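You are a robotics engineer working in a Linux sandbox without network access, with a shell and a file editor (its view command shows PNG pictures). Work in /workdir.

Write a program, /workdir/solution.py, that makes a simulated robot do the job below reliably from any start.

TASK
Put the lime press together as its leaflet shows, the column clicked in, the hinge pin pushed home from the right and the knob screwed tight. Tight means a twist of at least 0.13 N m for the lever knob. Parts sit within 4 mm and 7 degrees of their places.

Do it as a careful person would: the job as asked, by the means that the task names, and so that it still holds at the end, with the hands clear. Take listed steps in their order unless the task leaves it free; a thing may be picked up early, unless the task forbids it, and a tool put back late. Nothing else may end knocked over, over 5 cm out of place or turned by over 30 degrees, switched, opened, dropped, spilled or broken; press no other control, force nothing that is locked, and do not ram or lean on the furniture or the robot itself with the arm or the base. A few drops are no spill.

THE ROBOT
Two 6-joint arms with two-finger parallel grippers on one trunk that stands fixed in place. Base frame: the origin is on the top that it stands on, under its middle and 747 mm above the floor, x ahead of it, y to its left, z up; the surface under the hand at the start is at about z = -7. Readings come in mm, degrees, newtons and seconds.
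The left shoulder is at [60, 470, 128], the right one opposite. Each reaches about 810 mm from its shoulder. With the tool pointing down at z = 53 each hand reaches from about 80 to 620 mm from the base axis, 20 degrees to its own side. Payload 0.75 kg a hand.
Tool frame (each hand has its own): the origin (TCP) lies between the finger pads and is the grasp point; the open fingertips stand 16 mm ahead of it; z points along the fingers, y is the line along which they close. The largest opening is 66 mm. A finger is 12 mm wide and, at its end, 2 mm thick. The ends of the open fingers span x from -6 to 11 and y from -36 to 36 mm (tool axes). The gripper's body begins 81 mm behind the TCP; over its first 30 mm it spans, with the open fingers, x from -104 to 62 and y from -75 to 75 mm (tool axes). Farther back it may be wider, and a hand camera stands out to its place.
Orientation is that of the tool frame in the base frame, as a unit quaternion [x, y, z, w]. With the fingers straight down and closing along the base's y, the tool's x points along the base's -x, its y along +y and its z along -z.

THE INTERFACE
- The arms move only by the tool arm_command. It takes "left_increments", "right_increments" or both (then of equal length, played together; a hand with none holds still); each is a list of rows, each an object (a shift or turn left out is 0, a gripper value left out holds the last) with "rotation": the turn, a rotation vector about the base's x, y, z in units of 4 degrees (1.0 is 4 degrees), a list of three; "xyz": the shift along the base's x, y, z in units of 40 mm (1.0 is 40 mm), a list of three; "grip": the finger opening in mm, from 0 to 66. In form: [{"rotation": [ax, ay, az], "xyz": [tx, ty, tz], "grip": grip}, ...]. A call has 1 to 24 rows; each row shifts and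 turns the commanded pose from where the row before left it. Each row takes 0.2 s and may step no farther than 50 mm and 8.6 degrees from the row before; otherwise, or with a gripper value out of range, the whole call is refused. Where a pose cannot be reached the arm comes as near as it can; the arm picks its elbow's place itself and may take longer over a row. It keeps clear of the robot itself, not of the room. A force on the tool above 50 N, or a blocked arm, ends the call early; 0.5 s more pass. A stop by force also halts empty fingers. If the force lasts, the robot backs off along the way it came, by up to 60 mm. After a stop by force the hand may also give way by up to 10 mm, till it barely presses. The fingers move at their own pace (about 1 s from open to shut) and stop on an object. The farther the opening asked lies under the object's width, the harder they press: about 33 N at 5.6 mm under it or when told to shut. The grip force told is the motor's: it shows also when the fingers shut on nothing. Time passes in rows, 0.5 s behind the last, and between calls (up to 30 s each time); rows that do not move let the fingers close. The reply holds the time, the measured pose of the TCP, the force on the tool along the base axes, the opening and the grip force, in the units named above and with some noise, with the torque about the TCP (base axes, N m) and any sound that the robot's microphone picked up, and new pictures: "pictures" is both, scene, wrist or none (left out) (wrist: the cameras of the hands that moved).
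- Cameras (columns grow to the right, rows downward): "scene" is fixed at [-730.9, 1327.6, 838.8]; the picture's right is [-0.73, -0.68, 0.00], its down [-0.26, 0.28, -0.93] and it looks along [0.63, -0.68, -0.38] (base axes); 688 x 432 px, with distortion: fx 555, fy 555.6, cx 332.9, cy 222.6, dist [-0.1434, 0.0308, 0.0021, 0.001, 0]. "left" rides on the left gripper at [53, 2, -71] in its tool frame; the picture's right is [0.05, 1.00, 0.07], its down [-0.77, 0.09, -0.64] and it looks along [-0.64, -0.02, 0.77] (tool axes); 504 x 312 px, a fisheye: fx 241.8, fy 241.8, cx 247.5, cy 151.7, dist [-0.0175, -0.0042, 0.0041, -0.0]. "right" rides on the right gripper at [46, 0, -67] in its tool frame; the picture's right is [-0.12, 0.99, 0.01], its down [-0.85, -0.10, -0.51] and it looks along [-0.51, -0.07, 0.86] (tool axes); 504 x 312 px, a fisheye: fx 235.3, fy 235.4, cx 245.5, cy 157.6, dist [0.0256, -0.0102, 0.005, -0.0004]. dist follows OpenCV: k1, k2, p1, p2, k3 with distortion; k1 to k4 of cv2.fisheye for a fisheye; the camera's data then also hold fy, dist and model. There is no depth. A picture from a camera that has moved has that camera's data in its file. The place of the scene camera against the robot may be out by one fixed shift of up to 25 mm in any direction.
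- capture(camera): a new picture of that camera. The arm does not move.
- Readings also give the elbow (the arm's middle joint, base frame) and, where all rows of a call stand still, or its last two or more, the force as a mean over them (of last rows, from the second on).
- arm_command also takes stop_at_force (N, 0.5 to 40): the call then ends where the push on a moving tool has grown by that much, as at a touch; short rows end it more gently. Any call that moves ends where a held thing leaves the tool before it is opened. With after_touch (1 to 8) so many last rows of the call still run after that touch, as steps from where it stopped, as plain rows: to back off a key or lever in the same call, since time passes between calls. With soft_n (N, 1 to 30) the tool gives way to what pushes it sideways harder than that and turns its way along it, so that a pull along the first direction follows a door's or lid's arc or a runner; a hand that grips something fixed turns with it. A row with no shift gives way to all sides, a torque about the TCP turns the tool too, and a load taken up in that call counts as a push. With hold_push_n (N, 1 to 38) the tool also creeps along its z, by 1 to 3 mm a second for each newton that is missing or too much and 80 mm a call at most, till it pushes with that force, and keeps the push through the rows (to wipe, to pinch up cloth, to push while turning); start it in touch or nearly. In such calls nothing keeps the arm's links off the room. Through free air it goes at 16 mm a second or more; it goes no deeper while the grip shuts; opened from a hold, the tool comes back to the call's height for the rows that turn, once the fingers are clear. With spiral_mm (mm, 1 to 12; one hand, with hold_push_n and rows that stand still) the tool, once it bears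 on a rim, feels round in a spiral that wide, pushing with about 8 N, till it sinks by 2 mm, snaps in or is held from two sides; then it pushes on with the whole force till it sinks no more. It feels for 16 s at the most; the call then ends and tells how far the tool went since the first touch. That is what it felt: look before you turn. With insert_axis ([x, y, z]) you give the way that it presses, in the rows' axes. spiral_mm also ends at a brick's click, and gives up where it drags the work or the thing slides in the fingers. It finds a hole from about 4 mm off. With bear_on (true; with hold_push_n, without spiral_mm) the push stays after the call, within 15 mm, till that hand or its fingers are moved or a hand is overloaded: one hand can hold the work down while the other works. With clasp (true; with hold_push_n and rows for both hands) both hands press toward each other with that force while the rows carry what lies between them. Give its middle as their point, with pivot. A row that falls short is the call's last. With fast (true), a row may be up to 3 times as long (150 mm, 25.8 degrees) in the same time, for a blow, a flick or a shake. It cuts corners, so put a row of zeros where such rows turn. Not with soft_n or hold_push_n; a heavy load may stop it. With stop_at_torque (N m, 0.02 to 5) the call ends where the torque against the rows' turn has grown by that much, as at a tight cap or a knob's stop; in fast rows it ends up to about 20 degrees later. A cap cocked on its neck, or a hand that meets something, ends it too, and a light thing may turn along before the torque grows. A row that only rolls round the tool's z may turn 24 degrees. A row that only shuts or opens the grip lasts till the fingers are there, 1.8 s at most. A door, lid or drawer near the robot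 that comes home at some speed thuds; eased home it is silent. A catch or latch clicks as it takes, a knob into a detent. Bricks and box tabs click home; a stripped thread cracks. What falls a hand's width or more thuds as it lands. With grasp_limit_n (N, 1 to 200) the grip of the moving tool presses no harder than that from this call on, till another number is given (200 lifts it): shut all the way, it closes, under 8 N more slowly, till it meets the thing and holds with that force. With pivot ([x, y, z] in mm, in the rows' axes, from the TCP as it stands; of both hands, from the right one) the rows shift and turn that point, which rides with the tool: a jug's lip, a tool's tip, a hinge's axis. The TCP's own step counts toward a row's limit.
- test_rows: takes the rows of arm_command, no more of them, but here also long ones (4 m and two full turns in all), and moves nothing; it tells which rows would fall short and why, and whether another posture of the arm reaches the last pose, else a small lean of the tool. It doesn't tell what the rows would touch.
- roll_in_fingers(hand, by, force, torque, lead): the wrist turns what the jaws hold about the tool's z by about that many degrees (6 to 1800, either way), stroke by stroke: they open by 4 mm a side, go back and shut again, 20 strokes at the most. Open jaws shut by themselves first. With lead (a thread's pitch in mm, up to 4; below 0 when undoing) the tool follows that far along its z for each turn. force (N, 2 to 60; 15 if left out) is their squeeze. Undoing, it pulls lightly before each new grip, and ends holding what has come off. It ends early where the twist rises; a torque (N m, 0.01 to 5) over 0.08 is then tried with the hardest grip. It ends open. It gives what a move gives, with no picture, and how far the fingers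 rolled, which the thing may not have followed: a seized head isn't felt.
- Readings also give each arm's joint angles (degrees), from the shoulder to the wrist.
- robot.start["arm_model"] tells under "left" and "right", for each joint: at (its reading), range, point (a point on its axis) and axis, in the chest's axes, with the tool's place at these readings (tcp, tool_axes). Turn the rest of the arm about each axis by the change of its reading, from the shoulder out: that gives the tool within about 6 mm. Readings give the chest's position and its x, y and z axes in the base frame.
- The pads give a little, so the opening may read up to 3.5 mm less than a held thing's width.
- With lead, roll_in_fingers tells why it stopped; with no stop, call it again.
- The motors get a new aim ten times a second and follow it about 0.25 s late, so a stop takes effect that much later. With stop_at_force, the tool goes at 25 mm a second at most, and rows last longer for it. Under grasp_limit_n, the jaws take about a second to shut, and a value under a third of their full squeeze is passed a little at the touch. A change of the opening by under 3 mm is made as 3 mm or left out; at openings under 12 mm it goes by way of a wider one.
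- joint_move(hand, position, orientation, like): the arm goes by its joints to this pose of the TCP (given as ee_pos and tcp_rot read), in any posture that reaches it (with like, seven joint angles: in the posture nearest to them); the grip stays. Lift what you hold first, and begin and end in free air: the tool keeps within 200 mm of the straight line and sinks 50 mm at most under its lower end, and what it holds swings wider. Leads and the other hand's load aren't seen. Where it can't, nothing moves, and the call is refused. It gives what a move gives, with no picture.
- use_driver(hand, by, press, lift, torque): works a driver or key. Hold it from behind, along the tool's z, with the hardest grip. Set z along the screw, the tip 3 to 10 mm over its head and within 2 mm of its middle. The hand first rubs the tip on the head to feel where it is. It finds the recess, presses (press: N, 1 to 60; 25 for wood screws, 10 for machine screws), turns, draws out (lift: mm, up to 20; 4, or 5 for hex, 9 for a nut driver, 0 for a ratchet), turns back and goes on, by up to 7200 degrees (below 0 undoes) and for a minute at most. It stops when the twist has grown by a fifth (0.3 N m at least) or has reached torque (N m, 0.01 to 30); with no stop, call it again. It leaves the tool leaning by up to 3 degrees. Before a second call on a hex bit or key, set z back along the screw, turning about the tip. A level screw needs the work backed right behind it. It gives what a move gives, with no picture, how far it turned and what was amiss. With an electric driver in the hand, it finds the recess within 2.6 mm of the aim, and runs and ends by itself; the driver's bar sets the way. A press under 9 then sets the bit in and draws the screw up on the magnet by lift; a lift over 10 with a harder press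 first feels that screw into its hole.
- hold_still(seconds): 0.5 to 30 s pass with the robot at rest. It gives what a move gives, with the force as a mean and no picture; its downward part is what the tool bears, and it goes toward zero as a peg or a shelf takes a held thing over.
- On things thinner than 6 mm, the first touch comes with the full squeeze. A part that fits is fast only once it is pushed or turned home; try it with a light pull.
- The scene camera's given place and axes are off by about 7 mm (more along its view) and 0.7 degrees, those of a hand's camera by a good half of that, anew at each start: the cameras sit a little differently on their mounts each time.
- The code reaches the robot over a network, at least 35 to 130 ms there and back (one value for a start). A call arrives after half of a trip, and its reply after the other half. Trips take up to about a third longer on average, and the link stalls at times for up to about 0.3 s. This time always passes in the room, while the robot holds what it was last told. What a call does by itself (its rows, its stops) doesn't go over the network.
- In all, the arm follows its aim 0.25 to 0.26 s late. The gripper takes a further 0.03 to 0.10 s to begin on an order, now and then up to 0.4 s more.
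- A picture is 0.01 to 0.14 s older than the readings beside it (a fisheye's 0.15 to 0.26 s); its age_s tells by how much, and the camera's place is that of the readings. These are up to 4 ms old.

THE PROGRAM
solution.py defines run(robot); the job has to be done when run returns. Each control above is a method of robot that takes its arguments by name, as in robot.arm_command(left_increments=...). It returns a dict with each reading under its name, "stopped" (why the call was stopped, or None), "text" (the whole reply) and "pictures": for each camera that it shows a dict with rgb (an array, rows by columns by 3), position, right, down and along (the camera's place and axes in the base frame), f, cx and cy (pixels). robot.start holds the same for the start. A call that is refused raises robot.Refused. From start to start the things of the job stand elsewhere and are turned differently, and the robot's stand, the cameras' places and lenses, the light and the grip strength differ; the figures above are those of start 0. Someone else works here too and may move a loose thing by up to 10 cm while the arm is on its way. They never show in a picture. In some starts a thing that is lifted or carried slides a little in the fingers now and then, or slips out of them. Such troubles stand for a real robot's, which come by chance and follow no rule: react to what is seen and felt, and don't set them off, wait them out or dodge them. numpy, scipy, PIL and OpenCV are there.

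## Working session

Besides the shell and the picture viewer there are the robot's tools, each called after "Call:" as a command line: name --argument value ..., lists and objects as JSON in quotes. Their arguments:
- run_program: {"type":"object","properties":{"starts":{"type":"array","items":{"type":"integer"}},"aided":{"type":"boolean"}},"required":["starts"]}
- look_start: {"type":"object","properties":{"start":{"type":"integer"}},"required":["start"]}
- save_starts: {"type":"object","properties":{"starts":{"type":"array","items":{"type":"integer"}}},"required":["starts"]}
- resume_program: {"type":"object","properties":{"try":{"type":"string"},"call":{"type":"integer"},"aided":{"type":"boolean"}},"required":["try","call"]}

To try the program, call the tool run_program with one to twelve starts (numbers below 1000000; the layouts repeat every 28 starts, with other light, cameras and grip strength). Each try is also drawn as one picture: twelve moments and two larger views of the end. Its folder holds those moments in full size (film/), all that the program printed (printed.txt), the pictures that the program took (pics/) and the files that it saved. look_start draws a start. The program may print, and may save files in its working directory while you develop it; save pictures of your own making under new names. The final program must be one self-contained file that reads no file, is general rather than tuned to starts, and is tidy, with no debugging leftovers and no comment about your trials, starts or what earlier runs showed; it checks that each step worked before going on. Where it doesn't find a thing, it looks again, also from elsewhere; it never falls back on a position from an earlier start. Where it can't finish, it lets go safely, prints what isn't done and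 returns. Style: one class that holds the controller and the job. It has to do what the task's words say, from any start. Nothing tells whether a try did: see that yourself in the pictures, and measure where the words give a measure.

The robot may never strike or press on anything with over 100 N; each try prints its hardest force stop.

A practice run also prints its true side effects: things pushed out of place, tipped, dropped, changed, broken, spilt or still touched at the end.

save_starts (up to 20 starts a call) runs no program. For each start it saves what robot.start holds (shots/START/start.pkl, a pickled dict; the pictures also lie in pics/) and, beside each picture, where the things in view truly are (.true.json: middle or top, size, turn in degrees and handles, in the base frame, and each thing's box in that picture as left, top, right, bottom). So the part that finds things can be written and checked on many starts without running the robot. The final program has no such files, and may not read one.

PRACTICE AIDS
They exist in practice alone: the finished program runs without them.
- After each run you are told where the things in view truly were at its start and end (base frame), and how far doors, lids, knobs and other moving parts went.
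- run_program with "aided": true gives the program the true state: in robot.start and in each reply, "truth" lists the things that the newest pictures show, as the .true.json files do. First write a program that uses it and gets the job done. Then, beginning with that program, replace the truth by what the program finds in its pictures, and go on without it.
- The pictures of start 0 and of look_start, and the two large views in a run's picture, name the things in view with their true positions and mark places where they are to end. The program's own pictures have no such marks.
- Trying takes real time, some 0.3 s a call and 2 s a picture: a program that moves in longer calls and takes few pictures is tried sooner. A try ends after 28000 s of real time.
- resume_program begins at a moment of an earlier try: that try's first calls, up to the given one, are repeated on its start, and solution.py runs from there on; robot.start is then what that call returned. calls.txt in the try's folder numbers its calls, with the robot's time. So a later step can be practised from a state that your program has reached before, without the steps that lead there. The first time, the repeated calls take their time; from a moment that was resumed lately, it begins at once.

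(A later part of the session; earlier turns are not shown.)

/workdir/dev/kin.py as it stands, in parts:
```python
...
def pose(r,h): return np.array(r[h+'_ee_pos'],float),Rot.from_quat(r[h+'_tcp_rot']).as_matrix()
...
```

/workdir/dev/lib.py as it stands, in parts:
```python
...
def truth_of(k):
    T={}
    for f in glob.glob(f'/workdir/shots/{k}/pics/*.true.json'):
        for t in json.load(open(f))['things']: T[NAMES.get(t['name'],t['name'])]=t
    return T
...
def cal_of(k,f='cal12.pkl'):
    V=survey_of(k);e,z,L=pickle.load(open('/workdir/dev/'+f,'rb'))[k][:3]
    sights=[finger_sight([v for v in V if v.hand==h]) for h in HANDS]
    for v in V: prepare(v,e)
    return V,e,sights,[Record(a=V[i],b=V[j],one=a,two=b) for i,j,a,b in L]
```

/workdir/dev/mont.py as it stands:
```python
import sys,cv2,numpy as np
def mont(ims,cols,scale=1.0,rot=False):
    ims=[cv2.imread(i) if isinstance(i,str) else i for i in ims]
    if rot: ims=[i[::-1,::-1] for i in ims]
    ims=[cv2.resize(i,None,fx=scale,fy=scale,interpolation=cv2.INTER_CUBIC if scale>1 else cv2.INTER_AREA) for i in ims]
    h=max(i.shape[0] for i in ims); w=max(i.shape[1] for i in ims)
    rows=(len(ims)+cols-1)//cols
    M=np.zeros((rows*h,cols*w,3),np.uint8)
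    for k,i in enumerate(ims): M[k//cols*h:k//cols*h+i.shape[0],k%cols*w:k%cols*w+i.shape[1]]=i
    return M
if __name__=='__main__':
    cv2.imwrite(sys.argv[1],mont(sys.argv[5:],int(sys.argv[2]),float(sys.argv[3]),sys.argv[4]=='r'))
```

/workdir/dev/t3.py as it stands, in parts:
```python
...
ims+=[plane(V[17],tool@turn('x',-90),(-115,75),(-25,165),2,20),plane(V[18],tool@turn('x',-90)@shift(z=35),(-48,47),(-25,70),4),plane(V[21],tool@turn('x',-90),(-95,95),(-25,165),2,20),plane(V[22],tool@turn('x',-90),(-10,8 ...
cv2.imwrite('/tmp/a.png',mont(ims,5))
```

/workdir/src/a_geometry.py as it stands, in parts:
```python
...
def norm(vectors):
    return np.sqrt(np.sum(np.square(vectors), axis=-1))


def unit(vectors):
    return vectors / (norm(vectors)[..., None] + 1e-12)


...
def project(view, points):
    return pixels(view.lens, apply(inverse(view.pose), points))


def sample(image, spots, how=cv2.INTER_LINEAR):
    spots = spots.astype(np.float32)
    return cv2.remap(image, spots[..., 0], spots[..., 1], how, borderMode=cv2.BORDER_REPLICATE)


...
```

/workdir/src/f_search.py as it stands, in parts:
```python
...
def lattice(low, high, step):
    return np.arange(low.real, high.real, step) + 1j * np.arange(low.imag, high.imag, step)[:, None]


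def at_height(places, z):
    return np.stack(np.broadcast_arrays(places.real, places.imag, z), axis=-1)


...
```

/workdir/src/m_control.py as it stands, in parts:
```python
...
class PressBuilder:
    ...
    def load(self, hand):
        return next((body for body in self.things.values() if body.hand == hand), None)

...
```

```bash
cd /workdir && cat src/f_search.py src/g_paths.py src/m_control.py
```

```text
# ---------------------------------------------------------------- searching the table

# Here places and turns on the table are complex numbers.
CHART_STEP = 2.0


def flat(vectors):
    return vectors[..., 0] + 1j * vectors[..., 1]


def lattice(low, high, step):
    return np.arange(low.real, high.real, step) + 1j * np.arange(low.imag, high.imag, step)[:, None]


def at_height(places, z):
    return np.stack(np.broadcast_arrays(places.real, places.imag, z), axis=-1)


def tone_share(views, points, tone):
    """In what share of the views each point shows green, or black."""
    hits, count = np.zeros(len(points)), np.full(len(points), 0.3)
    for view in views:
        if tone == GREEN:
            mask = (view.image[..., 3] > 7) & (view.image[..., 1] > 1.08 * view.image[..., 2])
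        else:
            red = view.image[..., 0]
            mask = (red < 0.6 * cv2.blur(red, (61, 61))) & (view.image[..., 3] < 12)
        spots = np.clip(project(view, points).round().astype(int), 0, np.subtract(mask.shape[::-1], 1))
        shown = view.clear[spots[:, 1], spots[:, 0]]
        hits += shown * cv2.dilate(mask.astype(np.uint8), np.ones((5, 5)))[spots[:, 1], spots[:, 0]]
        count += shown
    return hits / count


def chart_of(view, places, z, tone, blur):
    """The view's edges as they fall on a level plane: their doubled direction, the tone's slope, and the mask."""
    spots = cv2.resize(project(view, at_height(cv2.resize(places.view(float).reshape(*places.shape, 2), None, fx=0.25,
                                                          fy=0.25) @ (1, 1j), z)), places.shape[::-1])
    image, clear = sample(view.image, spots), sample(view.clear, spots, cv2.INTER_NEAREST)
    dx, dy = (cv2.Sobel(image, -1, k, 1 - k, scale=1 / 8) for k in (1, 0))
    xx, yy, xy = (np.einsum("ijk,ijk->ij", a, b) for a, b in ((dx, dx), (dy, dy), (dx, dy)))
    gain, tone = clear / (xx + yy + np.float32(view.grain ** 2)), unit(np.array(tone)).astype(np.float32)
    field = np.dstack([(xx - yy) * gain, 2 * xy * gain, dx @ tone * np.sqrt(gain), dy @ tone * np.sqrt(gain)])
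    return cv2.GaussianBlur(field, (0, 0), blur / CHART_STEP), clear


def templates_of(shape, rest, tone, count):
    """Edge points of the resting shape from 24 sides and 4 heights, and what a chart should hold at them."""
    points, wanted = [], []
    for side, rise in np.ndindex(24, 4):
        eye = apply(turn("z", 15 * side) @ turn("y", -35 - 15 * rise), (max(350, 2 * shape.radius), 0, 0))
        local, normal, weight, tones, _ = contours(shape, apply(inverse(rest), eye))
        chosen = np.searchsorted(np.cumsum(weight), weight.sum() * (np.arange(count) + 0.5) / count)
        way = np.exp(-1j * np.angle(flat(normal[chosen] @ rest[:3, :3].T)))
        points.append(apply(rest, local[chosen]))
        wanted.append(np.c_[way ** 2, -way * (tones[chosen] @ unit(np.array(tone)))])
    return np.array(points, np.float32), np.array(wanted, np.complex64)


def search(views, shape, rest, tone, places, levels, yaws, step, count=40):
    """The poses in which the resting shape best matches the views, with their scores.

    Each of the places, which lie a step apart, is tried at its level and with each of the yaws.
    """
    points, wanted = templates_of(shape, rest, tone, count)
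    offsets, heights, floor = flat(points), points[..., 2], levels.min()
    turns = np.tile(np.exp(1j * np.radians(yaws)), len(places)).astype(np.complex64)
    places, levels = np.repeat(places, len(yaws)).astype(np.complex64), np.repeat(levels, len(yaws)).astype(np.float32)
    border = (np.abs(offsets).max() + min(1.5 * heights.max(), 300) + 10) * (1 + 1j)
    corner = complex(places.real.min(), places.imag.min()) - border
    area = lattice(corner, complex(places.real.max(), places.imag.max()) + border, CHART_STEP)
    total, shown = np.zeros(len(places)), np.full(len(places), 0.1 * len(views))
    for view in views:
        field, clear = chart_of(view, area, floor, tone, 0.4 * step)
        foot, height = complex(flat(view.pose[:3, 3])), float(view.pose[2, 3])
        reach = cv2.dilate(clear, np.ones((int(shape.radius / CHART_STEP),) * 2))
        cell = (places - corner) / CHART_STEP
        rise = np.degrees(np.arctan2(height - levels, np.abs(foot - places)))
        near = np.flatnonzero((reach[cell.imag.astype(int), cell.real.astype(int)] > 0) & (rise > 25))
        for some in np.array_split(near, 1 + len(near) // 4000) if len(near) else ():
            side = np.round(np.angle((foot - places[some]) / turns[some], deg=True) / 15).astype(int) % 24
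            kind = 4 * side + np.clip(np.round((rise[some] - 35) / 15), 0, 3).astype(int)
            stretch = float(height - floor) / np.maximum(height - levels[some, None] - heights[kind], 20)
            spots = (places[some, None] - foot + turns[some, None] * offsets[kind]) * stretch + complex(foot - corner)
            spots = (spots / CHART_STEP).view(np.float32).reshape(len(some), count, 2)
            match = np.einsum("ijk,ijk->ki", cv2.remap(field, spots, None, cv2.INTER_LINEAR).view(np.complex64),
                              wanted[kind])
            weight = np.sin(np.radians(rise[some])) ** 2 / count
            total[some] += weight * (match[0] / turns[some] ** 2 + match[1] / turns[some]).real
            shown[some] += weight * cv2.remap(clear, spots, None, cv2.INTER_NEAREST).sum(axis=1)
    score, found = total / shown, []
    while len(found) < 4 and score.max() > 0.6 * (found[0][0] if found else 0):
        best = score.argmax()
        pose = shift(*at_height(places[best], levels[best])) @ turn("z", np.angle(turns[best], deg=True)) @ rest
        found.append((score[best], pose))
        score[(np.abs(places - places[best]) < 25) & ((turns / turns[best]).real > 0)] = 0
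    return found


# ---------------------------------------------------------------- room to move

FAR = 40.0
FINGER_BONUS = 8.0


@functools.cache
def fixture_cloud():
    """The robot's mast and the feet of its arms."""
    mast = [lathe([(0, 0), (55, 0), (55, 50), (40, 100), (0, 100)], 16),
            moved(shift(z=100) @ turn("y", -15), block(-20, 20, -25, 25, 0, 400))]
    foot = [block(-200, 105, -105, 105, 0, 12), lathe([(0, 12), (72, 12), (72, 70), (0, 70)], 16)]
    feet = [moved(shift(*SHOULDER[hand][:2]), solid) for hand in HANDS for solid in foot]
    return cloud_of(shape_of(mast + feet).faces, 14)


@functools.cache
def arm_clouds():
    return [cloud_of(capped(list(corners.reshape(2, 4, 3))).faces, 14) for corners in arm_cells(50).corners]


def arm_cloud(hand, q):
    links = link_poses(hand, q)
    return np.concatenate([apply(links[k], cloud) for k, cloud in zip(arm_cells(50).links, arm_clouds())])


def gaps(cells, frames, cloud, floor):
    """How far each cell, placed in its frame, stays from the cloud and the floor."""
    axes, origins = frames[:, :3, :3].transpose(0, 2, 1), frames[:, None, :3, 3]
    corners, normals = cells.corners @ axes + origins, cells.planes[..., :3] @ axes
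    offsets = cells.planes[..., 3] - dot(normals, origins)
    low, high = corners.min(axis=1) - FAR, corners.max(axis=1) + FAR
    result = np.minimum(low[:, 2] + FAR - floor, FAR)
    result[10:] = FAR
    for group in np.split(np.arange(len(corners)), [k for k in (6, 10) if k < len(corners)]):
        inside = (cloud > low[group].min(axis=0)[:, None]) & (cloud < high[group].max(axis=0)[:, None])
        distance = normals[group] @ cloud[:, inside.all(axis=0)] + offsets[group, :, None]
        result[group] = np.minimum(result[group], distance.max(axis=1).min(axis=1, initial=FAR))
    return result


def arm_room(hand, q, opening, cloud, floor):
    """The arm's least distance from anything.  The fingers may come closer than the rest."""
    cells = arm_cells(round(opening))
    room = gaps(cells, np.array(link_poses(hand, q))[cells.links], cloud, floor)
    return min(room[:6].min() + FINGER_BONUS, room[6:].min())


def part_room(shape, pose, cloud, floor=-np.inf):
    return gaps(shape.cells, pose[None], cloud, floor).min()


def joint_distance(a, b):
    """Roughly how far the hand travels between two postures."""
    return norm((a - b) * (8, 7, 6, 3.5, 3.5, 2))


def raised(hand, q, height):
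    """The posture with the tool higher, and drawn toward the shoulder as far as that takes."""
    tool = forward(hand, q)
    inward = -turn("z", q[0])[:2, 0]
    options = (joints_for(hand, shift(*inward * back, height) @ tool, 8) for back in range(0, 240, 20))
    return next((option for option in options if option is not None and option[4] > 12), q)


def find_route(hand, start, goal, room, margin):
    """Postures that lead from start to goal with the margin kept, or as much of it as the two ends allow."""
    ends = [(end, room(end) - 2) for end in (start, goal)]

    def free(a, b):
        stations = np.linspace(a, b, int(3 + joint_distance(a, b) / 20))
        return all(room(q) >= min(margin, *(least + margin * joint_distance(q, end) / 150 for end, least in ends))
                   for q in (*stations[2::4], *stations[::4], *stations[1::2]))

    nodes = [start, goal] + [raised(hand, end, height) for end in (start, goal) for height in (40, 100, 170, 250)]
    nodes += [np.r_[end[0], shoulder, 85, end[3:]] for end in (start, goal) for shoulder in (-15, -45)]
    dice, tested = np.random.default_rng(0), {}
    for _ in range(4):
        cost = joint_distance(np.array(nodes)[:, None], np.array(nodes)) + 30
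        while True:
            for (i, j), passable in tested.items():
                cost[i, j] = cost[j, i] = cost[i, j] * passable
            behind, path = dijkstra(cost, indices=1, return_predecessors=True)[1], [0]
            if behind[0] < 0:
                break
            while path[-1] != 1:
                i, j = path[-1], behind[path[-1]]
                if (i, j) not in tested:
                    tested[i, j] = free(nodes[i], nodes[j])
                if not tested[i, j]:
                    break
                path.append(j)
            else:
                return [nodes[k] for k in path]
        extra = [node + dice.normal(0, (10, 10, 10, 15, 15, 40)) for node in nodes[:14]]
        nodes += [q for q in extra if q[4] > 12 and joints_for(hand, forward(hand, q), 8) is not None
                  and room(q) > margin]
    return None


def paced(hand, postures, pace):
    """The path through the postures, cut into rows of at most that many mm; it starts and ends gently."""
    path = []
    for a, b in zip(postures, postures[1:]):
        tools = [forward(hand, q) for q in np.linspace(a, b, 9)]
        steps = np.array([step_between(one, two) for one, two in zip(tools, tools[1:])])
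        count = int(1 + 8.3 * max(norm(steps[:, :3]).max() / pace, norm(steps[:, 3:]).max() / min(8.4, pace / 3)))
        path += list(np.linspace(a, b, count + 1)[1:])
    if len(path) > 2 and pace > 15:
        path = [0.6 * postures[0] + 0.4 * path[0], *path[:-1],
                *(path[-1] + rest * (path[-2] - path[-1]) for rest in (0.4, 0.1, 0))]
    return path


# ---------------------------------------------------------------- the controller and the job

OPEN = 66.0
JOINT_PLAY = np.array([0.15, 0.7, 0.45, 0.2, 0.3, 0.2])
JOINT_SAG = np.array([0, 0.5, 0, 0, 0.4, 0])
PARKED = {"left": np.array([-15.0, -35, 100, 0, 90, 0]), "right": np.array([10.0, -35, 100, 0, 90, 0])}
SURVEY = {
    "left": [(-10, 15, 55, 0, 115, 65), (-70, 15, 75, 45, 75, 105), (-70, -5, 95, 40, 65, 110),
             (-80, -15, 95, 25, 110, 25), (-70, 0, 85, -15, 90, -95), (-25, 5, 75, -30, 100, -75),
             (-15, -25, 110, -50, 85, -115)],
    "right": [(60, 5, 70, 5, 115, 25), (35, 15, 75, 50, 55, 100), (5, -25, 110, 35, 105, 75),
              (70, -45, 115, 15, 100, 90), (45, -35, 115, -10, 115, 20), (0, -20, 95, -10, 110, -105),
              (40, -15, 105, -20, 60, -120), (70, 5, 70, -25, 85, -120)]}


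class PressBuilder:
    """Drives the robot through the job.  A step that can't go on raises RuntimeError."""

    def __init__(self, robot):
        self.robot, self.reply = robot, robot.start
        self.aim = {hand: read_joints(self.reply, hand) for hand in HANDS}
        self.slack = {hand: np.zeros(6) for hand in HANDS}
        self.mount = {hand: inverse(read_tool(self.reply, hand)) @ camera_pose(self.reply["pictures"][hand])
                      for hand in HANDS}
        self.errors = np.zeros(24)
        self.table, self.scale = 190.0, 1.0
        self.things = {}

    # ------------------------------------------------------------ readings

    def joints(self, hand):
        return read_joints(self.reply, hand) + self.errors[ERROR_SLOT[hand]][:6]

    def tool(self, hand):
        return forward(hand, self.joints(hand))

    def opening(self, hand):
        return self.reply[hand + "_opening"]

    def load(self, hand):
        return next((body for body in self.things.values() if body.hand == hand), None)

    def obstacles(self, hand=None, without=()):
        """Points on everything in the way; with a hand, its load is left out and the other arm is included."""
        clouds = [apply(body.pose, body.shape.cloud) for name, body in self.things.items()
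                  if name not in without and (hand is None or body.hand != hand)]
        if hand:
            clouds.append(arm_cloud(OTHER[hand], self.joints(OTHER[hand])))
        return np.ascontiguousarray(np.concatenate([fixture_cloud(), *clouds]).T)

    # ------------------------------------------------------------ moving

    def take_reply(self, reply):
        self.reply = reply
        for body in self.things.values():
            if body.hand:
                body.pose = self.tool(body.hand) @ body.grip

    def command(self, hand, aims, grip=None, **options):
        """Aims the arm at these postures, one in each row.  Returns why it stopped early, or None."""
        for first in range(0, len(aims), 24):
            chunk = [self.aim[hand], *aims[first:first + 24]]
            tools = [forward(hand, q) for q in chunk]
            steps = [step_between(a, b) for a, b in zip(tools, tools[1:])]
            rows = [{"xyz": (step[:3] / 40).tolist(), "rotation": (step[3:] / 4).tolist()} for step in steps]
            if grip is not None and not first:
                rows[0]["grip"] = float(np.clip(grip, 0, OPEN))
            before = self.joints(hand)
            self.take_reply(self.robot.arm_command(**{hand + "_increments": rows}, **options))
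            self.aim[hand] = chunk[-1]
            asked, went = chunk[-1] - chunk[0], self.joints(hand) - before
            self.slack[hand] = np.clip(self.slack[hand] + asked - went + JOINT_PLAY * went / 0.3,
                                       -JOINT_PLAY, JOINT_PLAY)
            if self.reply["stopped"]:
                self.aim[hand] = read_joints(self.reply, hand)
                return self.reply["stopped"]
        return None

    def travel(self, hand, goal, grip=None):
        """Takes the arm to a posture on a path that keeps clear of everything."""
        cloud, load = self.obstacles(hand), self.load(hand)
        opening = max(self.opening(hand), grip or 0)

        def room(q):
            own = arm_room(hand, q, opening, cloud, self.table)
            return min(own, part_room(load.shape, forward(hand, q) @ load.grip, cloud, self.table)) if load else own

        start = self.joints(hand)
        route = find_route(hand, start, goal, room, 26) or find_route(hand, start, goal, room, 14)
        if not route:
            raise RuntimeError(f"the {hand} arm has no free path")
        aims = [q - self.errors[ERROR_SLOT[hand]][:6] - JOINT_SAG for q in route]
        aims[0] = self.aim[hand] = np.clip(self.aim[hand], aims[0] - JOINT_PLAY - 0.6, aims[0] + JOINT_PLAY + 0.6)
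        stopped = self.command(hand, paced(hand, aims, 36 if load else 47) + aims[-1:], grip)
        self.slack[hand] = np.clip(goal - self.joints(hand), -JOINT_PLAY, JOINT_PLAY)
        if stopped:
            raise RuntimeError(f"the {hand} arm was stopped: {stopped}")

    def nudge(self, hand, change, pace=10.0, **options):
        """Turns the joints by these angles, taking up the play of those that have to move."""
        take_up = (np.sign(change) * JOINT_PLAY - self.slack[hand]) * np.minimum(np.abs(change) / 0.1, 0.7)
        start = self.aim[hand] + take_up
        return self.command(hand, paced(hand, [start, start + change], pace), **options)

    def settle(self, hand, goal, limits=(1.0, 1.5, 1.0), point=None, axis=UP, tries=12):
        """Brings the tool to the goal, within limits across the axis, along it (both at the point) and in angle."""
        offset = np.eye(4) if point is None else shift(*apply(inverse(goal), point))
        for attempt in range(tries + 1):
            here = self.tool(hand) @ offset
            miss = step_between(here, goal @ offset)
            along = axis * (miss[:3] @ axis)
            parts = [miss[:3] - along, along, miss[3:]]
            excess = np.array([norm(part) for part in parts]) / limits
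            if excess.max() < 1 or attempt == tries:
                return excess.max() < 1
            gain = np.clip(excess - (0, 0.5, 0.5), 0, 0.9)
            step = np.r_[gain[0] * parts[0] + gain[1] * parts[1], gain[2] * parts[2]]
            posture = joints_for(hand, stepped(here, step) @ inverse(offset))
            if posture is None or self.nudge(hand, posture - self.joints(hand)):
                raise RuntimeError(f"the {hand} arm can't get to its place")

    # ------------------------------------------------------------ seeing

    def look(self, hand):
        """A view from the hand's camera, taken with the arm at rest."""
        self.take_reply(self.robot.hold_still(seconds=0.5))
        picture = self.robot.capture(camera=hand)["pictures"][hand]
        view = Record(hand=hand, joints=read_joints(self.reply, hand), opening=self.opening(hand),
                      mount=self.mount[hand], lens=lens_of(picture), rgb=picture["rgb"])
        return view
```

```bash
cd /workdir && cat dev/lib.py dev/mock.py dev/t5.py dev/t6.py solution.py
```

```text
import pickle,sys,glob,time,os
sys.path.insert(0,'/workdir/dev')
for _f in sorted(glob.glob('/workdir/src/*.py')): exec(compile(open(_f).read(),_f,'exec'))
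from mont import mont
np.set_printoptions(precision=2,suppress=True,linewidth=200)
NAMES={'lime press base':'base','steel juice cup':'cup','funnel holder':'holder','press funnel':'funnel','strainer cone':'cone','return spring':'spring','press head':'head','press lever':'lever','hinge pin':'pin','press column':'column','lever knob':'knob','press parts rack':'rack'}
def rawview(s,pose):
    p=s['pic'];img=channels(p['rgb'])
    dark=(cv2.GaussianBlur(p['rgb'].max(2),(0,0),2)<62).astype(np.uint8)&(img[...,1]<img[...,0]*1.2+3);dark=cv2.morphologyEx(dark,cv2.MORPH_OPEN,np.ones((5,5)));n,lab,st,_=cv2.connectedComponentsWithStats(dark)
    bad=np.isin(lab,[i for i in range(1,n) if st[i,4]>3000]);bad[[0,-1]]=1;bad[:,[0,-1]]=1
    return Record(hand=s['cam'],lens=lens_of(p),pose=pose,image=img,rgb=p['rgb'],clear=1-cv2.dilate(bad.astype(np.uint8),np.ones((9,9))),grain=5.,tag=s['tag'])
def load11():
    S=sum([pickle.load(open(f'/workdir/runs/{d}/log.pkl','rb'))['shots'] for d in ['005_start11','006_start11']],[])
    C=pickle.load(open('/workdir/dev/cal11.pkl','rb'))[0][0][1]
    return S,[rawview(s,c) for s,c in zip(S,C)]
def overlay(v,bodies,centre=None,half=None,n=480,blockers=(),draw=True):
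    if centre is None: x0=y0=0;k=n/504;size=(n,int(312*k))
    else:
        c=project(v,np.array(centre,float));h=half*v.lens.focal[0]/norm(centre-v.pose[:3,3]);x0,y0=c-h;k=n/(2*h);size=(n,n)
    im=cv2.warpAffine(np.ascontiguousarray(v.rgb[...,::-1]),np.array([[k,0,-k*x0],[0,k,-k*y0]]),size,flags=cv2.INTER_CUBIC)
    for i,b in enumerate(bodies if draw else []):
        e=visible_edges(v,b,[*bodies,*blockers])
        for s in (e.spots-[x0,y0])*k: cv2.circle(im,(int(s[0]*16),int(s[1]*16)),14,[(255,0,255),(0,0,255),(255,255,0),(0,255,255),(255,80,0)][i%5],-1,cv2.LINE_AA,4)
    return np.ascontiguousarray(im[::-1,::-1])
def plane(v,F,xr,yr,k=6,grid=10):
    x=np.arange(xr[0],xr[1],1/k);y=np.arange(yr[1],yr[0],-1/k);W=apply(F,np.stack(np.broadcast_arrays(x[None],y[:,None],0),-1))
    im=sample(np.ascontiguousarray(v.rgb[...,::-1]),project(v,W),cv2.INTER_CUBIC)
    for gx in range(int(np.ceil(xr[0]/grid))*grid,xr[1],grid):
        cv2.putText(im,str(gx),(int((gx-xr[0])*k)-6,10),0,.35,(255,255,255))
        for gy in range(int(np.ceil(yr[0]/grid))*grid,yr[1],grid):
            cv2.drawMarker(im,(int((gx-xr[0])*k),int((yr[1]-gy)*k)),(255,0,255),0,4)
            cv2.putText(im,str(gy),(0,int((yr[1]-gy)*k)+3),0,.35,(255,255,255))
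    return im
import json
def from_pics(d,start):
    st=pickle.load(open(f'/workdir/shots/{start}/start.pkl','rb'));S=[]
    for f in sorted(glob.glob(d+'/pics/*.json'))[3:]:
        p=json.load(open(f));h=f.split('_')[-1][:-5]
        if h not in HANDS: continue
        p['rgb']=cv2.imread(f[:-4]+'png')[...,::-1].copy();m=inverse(read_tool(st,h))@camera_pose(st['pictures'][h])
        S.append(dict(cam=h,pic=p,tag='',mount=m,q=joints_for(h,camera_pose(p)@inverse(m),-3)))
    return S
def truth_of(k):
    T={}
    for f in glob.glob(f'/workdir/shots/{k}/pics/*.true.json'):
        for t in json.load(open(f))['things']: T[NAMES.get(t['name'],t['name'])]=t
    return T
def true11():
    S,V=load11();o,MT=pickle.load(open('/workdir/dev/cal11.pkl','rb'));o=o[0][0]
    for s,v in zip(S,V):
        i=12*HANDS.index(v.hand);v.clear=clear_of_fingers(v.lens,MT[v.hand]@from_six(o[i+6:i+12]),s['read'][v.hand+'_opening'],v.rgb.shape)
    return S,V
def masked(v):
    im=(255*(v.rgb[...,::-1]/255.)**.6).astype(np.uint8).copy();cv2.drawContours(im,cv2.findContours(v.clear,cv2.RETR_LIST,1)[0],-1,(255,0,255));return im
K12=[0,1,3,6,9,10,13,15,18,19,22,26]
def survey_of(k): return pickle.load(open(f'/workdir/runs/011_start{k}/survey.pkl','rb'))[0]
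def true_pose(n,t,s):
    z=t['foot_top_z'][0];P=shift(*t['centre'][:2],z)
    if n=='pin': return P@turn('z',t['yaw']+180)@shift(-9.15*s)
    if n=='leaflet': return P@turn('z',t['yaw']+90)@shift(-t['size'][1]/2)
    return P@turn('z',t['yaw']-90)@shift(-s*dict(base=50,holder=45.6,head=42.5,lever=72.8).get(n,0))
def cal_of(k,f='cal12.pkl'):
    V=survey_of(k);e,z,L=pickle.load(open('/workdir/dev/'+f,'rb'))[k][:3]
    sights=[finger_sight([v for v in V if v.hand==h]) for h in HANDS]
    for v in V: prepare(v,e)
    return V,e,sights,[Record(a=V[i],b=V[j],one=a,two=b) for i,j,a,b in L]
from lib import *
class Mock:
    class Refused(Exception): pass
    def __init__(s,k):
        s.start=pickle.load(open(f'/workdir/shots/{k}/start.pkl','rb'));s.T={h:read_tool(s.start,h) for h in HANDS};s.g={h:66. for h in HANDS};s.t=0;s.calls=0;s.pics=0;s.width={h:0 for h in HANDS}
    def reply(s):
        r=dict(stopped=None,text='',time=s.t,pictures={});s.calls+=1
        for h in HANDS:
            q=joints_for(h,s.T[h],-.9);assert q is not None
            r.update({h+'_ee_pos':s.T[h][:3,3],h+'_tcp_rot':Rotation.from_matrix(s.T[h][:3,:3]).as_quat(),h+'_joint angles':np.insert(q*JOINT_SIGN[h],2,0),h+'_opening':max(s.g[h],s.width[h]),h+'_force':[0,0,0],h+'_gripper_force':20})
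        return r
    def arm_command(s,**k):
        for h in HANDS:
            for r in k.get(h+'_increments',[]):
                six=np.r_[np.array(r.get('xyz',[0,0,0]))*40.,np.array(r.get('rotation',[0,0,0]))*4.];assert norm(six[:3])<=50 and norm(six[3:])<=8.6,six
                s.T[h]=stepped(s.T[h],six);s.g[h]=r.get('grip',s.g[h]);s.t+=.2
        s.t+=.6;return s.reply()
    def hold_still(s,seconds): s.t+=seconds;return s.reply()
    def capture(s,camera): s.pics+=1;return s.start
from lib import *
out=pickle.load(open('cal12.pkl','rb'))
for k in K12:
    V,e,sights,links=cal_of(k);T=truth_of(k);st=T['base']['size'][1]/160;t=time.time();z=-4;s=1.;B=[];names=[]
    for group in(['base'],['holder','head','lever']):
      for n in group:
        sh=part_shape(n,s);step=8 if n=='base' else 4;P=lattice(-30-600j,720+420j,step).ravel();P=P[tone_share(V,at_height(P,z+sh.core[2]),GREEN)>.55]
        for b in B: L=apply(inverse(b.pose),at_height(P,0));P=P[~((L>b.shape.low-5)&(L<b.shape.high+5))[:,:2].all(1)]
        F=search(V,sh,shift(*-sh.core[:2]),GREEN,P,np.full(len(P),z),np.arange(0,360,4.),step)
        B.append(body_of(sh,F[0][1]));names.append(n);print(n,len(P),np.round([f[0] for f in F],2),end=' ')
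      e,dz,ds=calibrate(e,V,links,sights,B,blurs=(5,2.5,1.2) if len(B)==1 else (2,1,.7));z+=dz;s*=ds
      for b,n in zip(B,names): b.shape=part_shape(n,s)
    print('\n',k,'z',round(z-T['base']['foot_top_z'][0],1),'s',round(s,3),round(st,3),*[step_between(true_pose(n,T[n],st),b.pose)[[0,1,5]].round(1) for n,b in zip(names,B)],'t',round(time.time()-t,1))
    out[k]=(e,z,out[k][2],s)
pickle.dump(out,open('cal12b.pkl','wb'))
from lib import *
out=pickle.load(open('cal12b.pkl','rb'));Z={}
for k in K12:
    V,e,sights,links=cal_of(k,'cal12b.pkl');T=truth_of(k);z,s=out[k][1],out[k][3];B={};T['leaflet']=T.get('lime press leaflet')
    for n in('base','holder','head','lever'):
        p=true_pose(n,T[n],s);p[2,3]+=z-T['base']['foot_top_z'][0];B[n]=body_of(part_shape(n,s),p,np.array([8,8,3,1,1,4]));fit(V,[B[n]],blurs=(4,2))
    off=step_between(true_pose('base',T['base'],s),B['base'].pose)[:3]
    for n in('column','rack','leaflet','knob','pin','cup','cone','spring','funnel'):
        t=time.time();sh=part_shape(n,1 if n=='leaflet' else s);tone=TONES.get(n,BRIGHT);step=4;rest=shift(*-sh.core[:2]);yaws=np.array([0.]) if n in ROUND else np.arange(0,360,10.)
        P=lattice(-30-600j,720+420j,step).ravel()
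        if n=='column': yaws=np.arange(0,180,45.);rest=shift(z=10*s);step=5;P=lattice(-30-600j,720+420j,step).ravel()
        if n=='rack': P=flat(B['column'].pose[:3,3])+lattice(-4-4j,5+5j,4).ravel();rest=shift(*-s*COLUMN_IN_RACK[:2,3]);yaws=np.arange(0,360,1.5)
        if n=='leaflet': step=14;P=lattice(380-520j,660-140j,step).ravel();yaws=np.arange(-21,22,3.);rest=np.eye(4)
        if n in TONES: P=P[tone_share(V,at_height(P,z+5+sh.core[2]),tone)>.4]
        for m,b in B.items():
            if m!='rack' and n not in('rack','leaflet'): L=apply(inverse(b.pose),at_height(P,0));P=P[~((L>b.shape.low-3)&(L<b.shape.high+3))[:,:2].all(1)]
        lv=np.full(len(P),z)
        if 'rack' in B and n!='leaflet': b=B['rack'];L=apply(inverse(b.pose),at_height(P,0));lv+=10*s*((L>b.shape.low)&(L<b.shape.high))[:,:2].all(1)
        if n=='funnel': p=apply(B['rack'].pose,s*FUNNEL_IN_RACK[:3,3]);P=np.r_[P,flat(p)];lv=np.r_[lv,p[2]]
        F=search(V,sh,rest,tone,P,lv,yaws,step);t1=time.time();C=[]
        for sc,p in F[:3]:
            b=body_of(sh,p,np.array([5,5,1.5,1,1,.01 if n in ROUND else 6]));fit(V,[b],list(B.values()),blurs=(6,3,1.5) if n=='leaflet' else (2,1));b.score=sc;C.append(b)
        b=max(C,key=lambda b:b.support+b.score);B[n]=b
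        err=step_between(true_pose(n,T[n],s),b.pose)-np.r_[off,0,0,0] if T.get(n) else np.zeros(6)
        Z.setdefault(n,[]).append(f"{k}:"+','.join(f'{c.score*100:.0f}/{c.support*100:.0f}' for c in C[:2])+f" e{norm(err[:3]):.0f}"+('' if n in ROUND else f' y{err[5]:.0f}')+(f' t{t1-t:.1f}+{time.time()-t1:.1f}' if k==0 else ''))
for n in Z: print(n,' | '.join(Z[n]))
import sys; sys.path.insert(0,'/workdir/dev')
from lib import *
def run(robot):
    t=time.time();c=PressBuilder(robot);V=[]
    for h in HANDS: c.travel(h,PARKED[h])
    for h in HANDS:
        for q in SURVEY[h]: c.travel(h,np.array(q,float));V.append(c.look(h))
        c.travel(h,PARKED[h]);V.append(c.look(h))
    pickle.dump((V,c.reply.get('truth')),open('survey.pkl','wb'));print(round(time.time()-t))
```

View /workdir/start0/pics/000_scene.png

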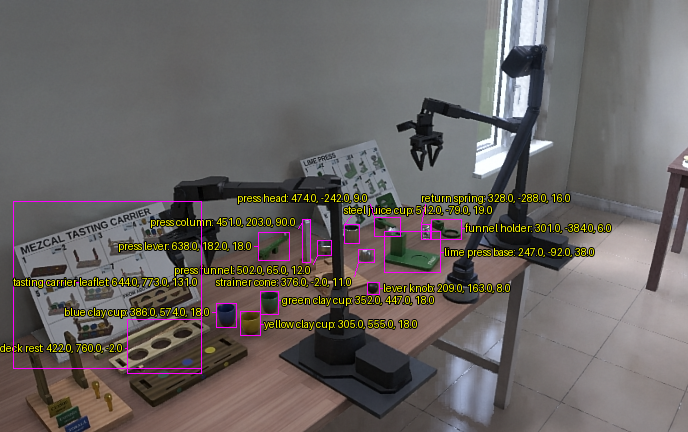

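```bash
cd /workdir && ls runs/011_start0 runs/011_start0/film pics shots/0 shots/0/pics | head -80; cat shots/0/pics/000_scene.true.json | head -c 3500
```

```text
pics:

runs/011_start0:
calls.txt
film
film.png
pics
printed.txt
solution.py
survey.pkl

runs/011_start0/film:
00_0s.png
01_6s.png
02_22s.png
03_28s.png
04_36s.png
05_42s.png
06_52s.png
07_57s.png
08_64s.png
09_70s.png
10_84s.png
11_86s.png

shots/0:
pics
start.pkl

shots/0/pics:
000_left.json
000_left.png
000_left.true.json
000_right.json
000_right.png
000_right.true.json
000_scene.json
000_scene.png
000_scene.true.json
{"time_s": 0.0, "things": [{"name": "lime press base", "centre": [247.0, -92.0, 38.0], "size": [115.0, 167.0, 90.0], "yaw": -75.0, "tilt": 0, "foot_top_z": [-7.0, 83.0], "box": [384, 231, 440, 272]}, {"name": "steel juice cup", "centre": [512.0, -79.0, 19.0], "size": [54.0, 54.0, 52.0], "yaw": 71.0, "tilt": 0, "foot_top_z": [-7.0, 45.0], "box": [344, 224, 359, 243]}, {"name": "funnel holder", "centre": [301.0, -384.0, 6.0], "size": [71.0, 133.0, 27.0], "yaw": -107.0, "tilt": 0, "foot_top_z": [-7.0, 20.0], "box": [431, 219, 461, 239]}, {"name": "press funnel", "centre": [502.0, 65.0, 12.0], "size": [62.0, 62.0, 40.0], "yaw": -128.0, "tilt": 0, "foot_top_z": [-7.0, 32.0], "box": [317, 240, 331, 255]}, {"name": "strainer cone", "centre": [376.0, -2.0, 11.0], "size": [55.0, 55.0, 37.0], "yaw": -55.0, "tilt": 0, "foot_top_z": [-7.0, 30.0], "box": [358, 249, 374, 262]}, {"name": "return spring", "centre": [328.0, -288.0, 16.0], "size": [33.0, 33.0, 46.0], "yaw": 102.0, "tilt": 0, "foot_top_z": [-7.0, 39.0], "box": [421, 224, 430, 239]}, {"name": "press head", "centre": [474.0, -242.0, 9.0], "size": [59.0, 127.0, 33.0], "yaw": -104.0, "tilt": 0, "foot_top_z": [-7.0, 26.0], "box": [374, 217, 400, 236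]}, {"name": "press lever", "centre": [638.0, 182.0, 18.0], "size": [24.0, 179.0, 51.0], "yaw": 17.0, "tilt": 0, "foot_top_z": [-7.0, 44.0], "box": [258, 232, 289, 260]}, {"name": "hinge pin", "centre": [355.0, 202.0, 12.0], "size": [48.0, 19.0, 19.0], "yaw": 65.0, "tilt": 0, "foot_top_z": [3.0, 22.0]}, {"name": "press column", "centre": [451.0, 203.0, 90.0], "size": [15.0, 21.0, 174.0], "yaw": 75.0, "tilt": 0, "foot_top_z": [3.0, 177.0], "box": [302, 219, 310, 262]}, {"name": "lever knob", "centre": [209.0, 163.0, 8.0], "size": [33.0, 33.0, 31.0], "yaw": -103.0, "tilt": 0, "foot_top_z": [-7.0, 23.0], "box": [367, 282, 379, 294]}, {"name": "blue clay cup", "centre": [386.0, 574.0, 18.0], "size": [51.0, 51.0, 51.0], "yaw": -68.0, "tilt": 0, "foot_top_z": [-7.0, 44.0], "box": [216, 303, 236, 327]}, {"name": "yellow clay cup", "centre": [305.0, 555.0, 18.0], "size": [51.0, 51.0, 51.0], "yaw": -98.0, "tilt": 0, "foot_top_z": [-7.0, 44.0], "box": [240, 311, 260, 335]}, {"name": "deck rest", "centre": [422.0, 760.0, -2.0], "size": [209.0, 83.0, 12.0], "yaw": 101.0, "tilt": 180, "foot_top_z": [-7.0, 4.0], "box": [127, 319, 201, 373]}, {"name": "green clay cup", "centre": [352.0, 447.0, 18.0], "size": [51.0, 51.0, 51.0], "yaw": -132.0, "tilt": 0, "foot_top_z": [-7.0, 44.0], "box": [260, 291, 278, 314]}, {"name": "tasting carrier leaflet", "centre": [644.0, 773.0, 131.0], "size": [439.0, 201.0, 277.0], "yaw": -89.0, "tilt": 0, "foot_top_z": [-7.0, 270.0], "box": [13, 201, 201, 368]}]}
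```

```bash
cd /workdir/dev && ls ../shots && cat mont.py && cat > t7.py <<'E'
from lib import *
for k in [int(d) for d in os.listdir('/workdir/shots') if int(d)>=28]:
    A,B=truth_of(k),truth_of(k%28);print(k,[(n,np.subtract(A[n]['centre'],B[n]['centre']).tolist(),A[n]['yaw']-B[n]['yaw']) for n in ('base','lever','pin') if n in A and n in B])
ims=[]
for k in (3,18,10,22):
    V,e,sights,links=cal_of(k,'cal12b.pkl');z=pickle.load(open('cal12b.pkl','rb'))[k][1]
    P=lattice(-30-600j,720+640j,2.);W=at_height(P,z+5);acc=0;ws=0;hits=0;cnt=.3;W2=at_height(P,z+30)
    for v in V:
        sp=project(v,W);w=sample(v.clear,sp,0)*(unit(v.pose[:3,3]-W)[...,2])**12;acc=acc+sample(v.rgb,sp)*w[...,None];ws=ws+w
        c=np.log(v.image[...,:3]+20);c=c[...,[0,2]]-c[...,1:2];t=np.median(c[v.clear>0],axis=0)
        m=norm(c-np.clip(c@t/(t@t),0,1.3)[...,None]*t)>.2
        sp=project(v,W2);s=sample(v.clear,sp,0);hits=hits+s*sample(m.astype(np.uint8),sp,0);cnt=cnt+s
    im=(acc/(ws[...,None]+1e-12)).astype(np.uint8)[...,::-1].copy()
    cv2.drawContours(im,cv2.findContours((hits/cnt>.6).astype(np.uint8),cv2.RETR_LIST,1)[0],-1,(255,0,255))
    ims.append(im.transpose(1,0,2)[::-1,::-1])
cv2.imwrite('/tmp/a.png',np.vstack([np.hstack(ims[:2]),np.hstack(ims[2:])]))
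E
python3 t7.py
```

```text
0
1
10
11
12
13
14
15
16
17
18
19
2
20
21
22
23
24
25
26
27
28
29
3
4
5
56
57
6
7
8
9
import sys,cv2,numpy as np
def mont(ims,cols,scale=1.0,rot=False):
    ims=[cv2.imread(i) if isinstance(i,str) else i for i in ims]
    if rot: ims=[i[::-1,::-1] for i in ims]
    ims=[cv2.resize(i,None,fx=scale,fy=scale,interpolation=cv2.INTER_CUBIC if scale>1 else cv2.INTER_AREA) for i in ims]
    h=max(i.shape[0] for i in ims); w=max(i.shape[1] for i in ims)
    rows=(len(ims)+cols-1)//cols
    M=np.zeros((rows*h,cols*w,3),np.uint8)
    for k,i in enumerate(ims): M[k//cols*h:k//cols*h+i.shape[0],k%cols*w:k%cols*w+i.shape[1]]=i
    return M
if __name__=='__main__':
    cv2.imwrite(sys.argv[1],mont(sys.argv[5:],int(sys.argv[2]),float(sys.argv[3]),sys.argv[4]=='r'))
56 [('base', [0.0, 0.0, 0.0], 0.0), ('lever', [0.0, -1.0, 0.0], 0.0), ('pin', [0.0, 0.0, 0.0], 0.0)]
57 [('base', [0.0, 0.0, 0.0], 0.0), ('lever', [0.0, 0.0, 0.0], 0.0), ('pin', [0.0, 0.0, 0.0], 0.0)]
29 [('base', [0.0, 0.0, 0.0], 0.0), ('lever', [0.0, 0.0, 0.0], 0.0), ('pin', [0.0, 0.0, 0.0], 0.0)]
28 [('base', [0.0, 0.0, 0.0], 0.0), ('lever', [0.0, 0.0, 0.0], 0.0), ('pin', [0.0, 0.0, 0.0], 0.0)]
```

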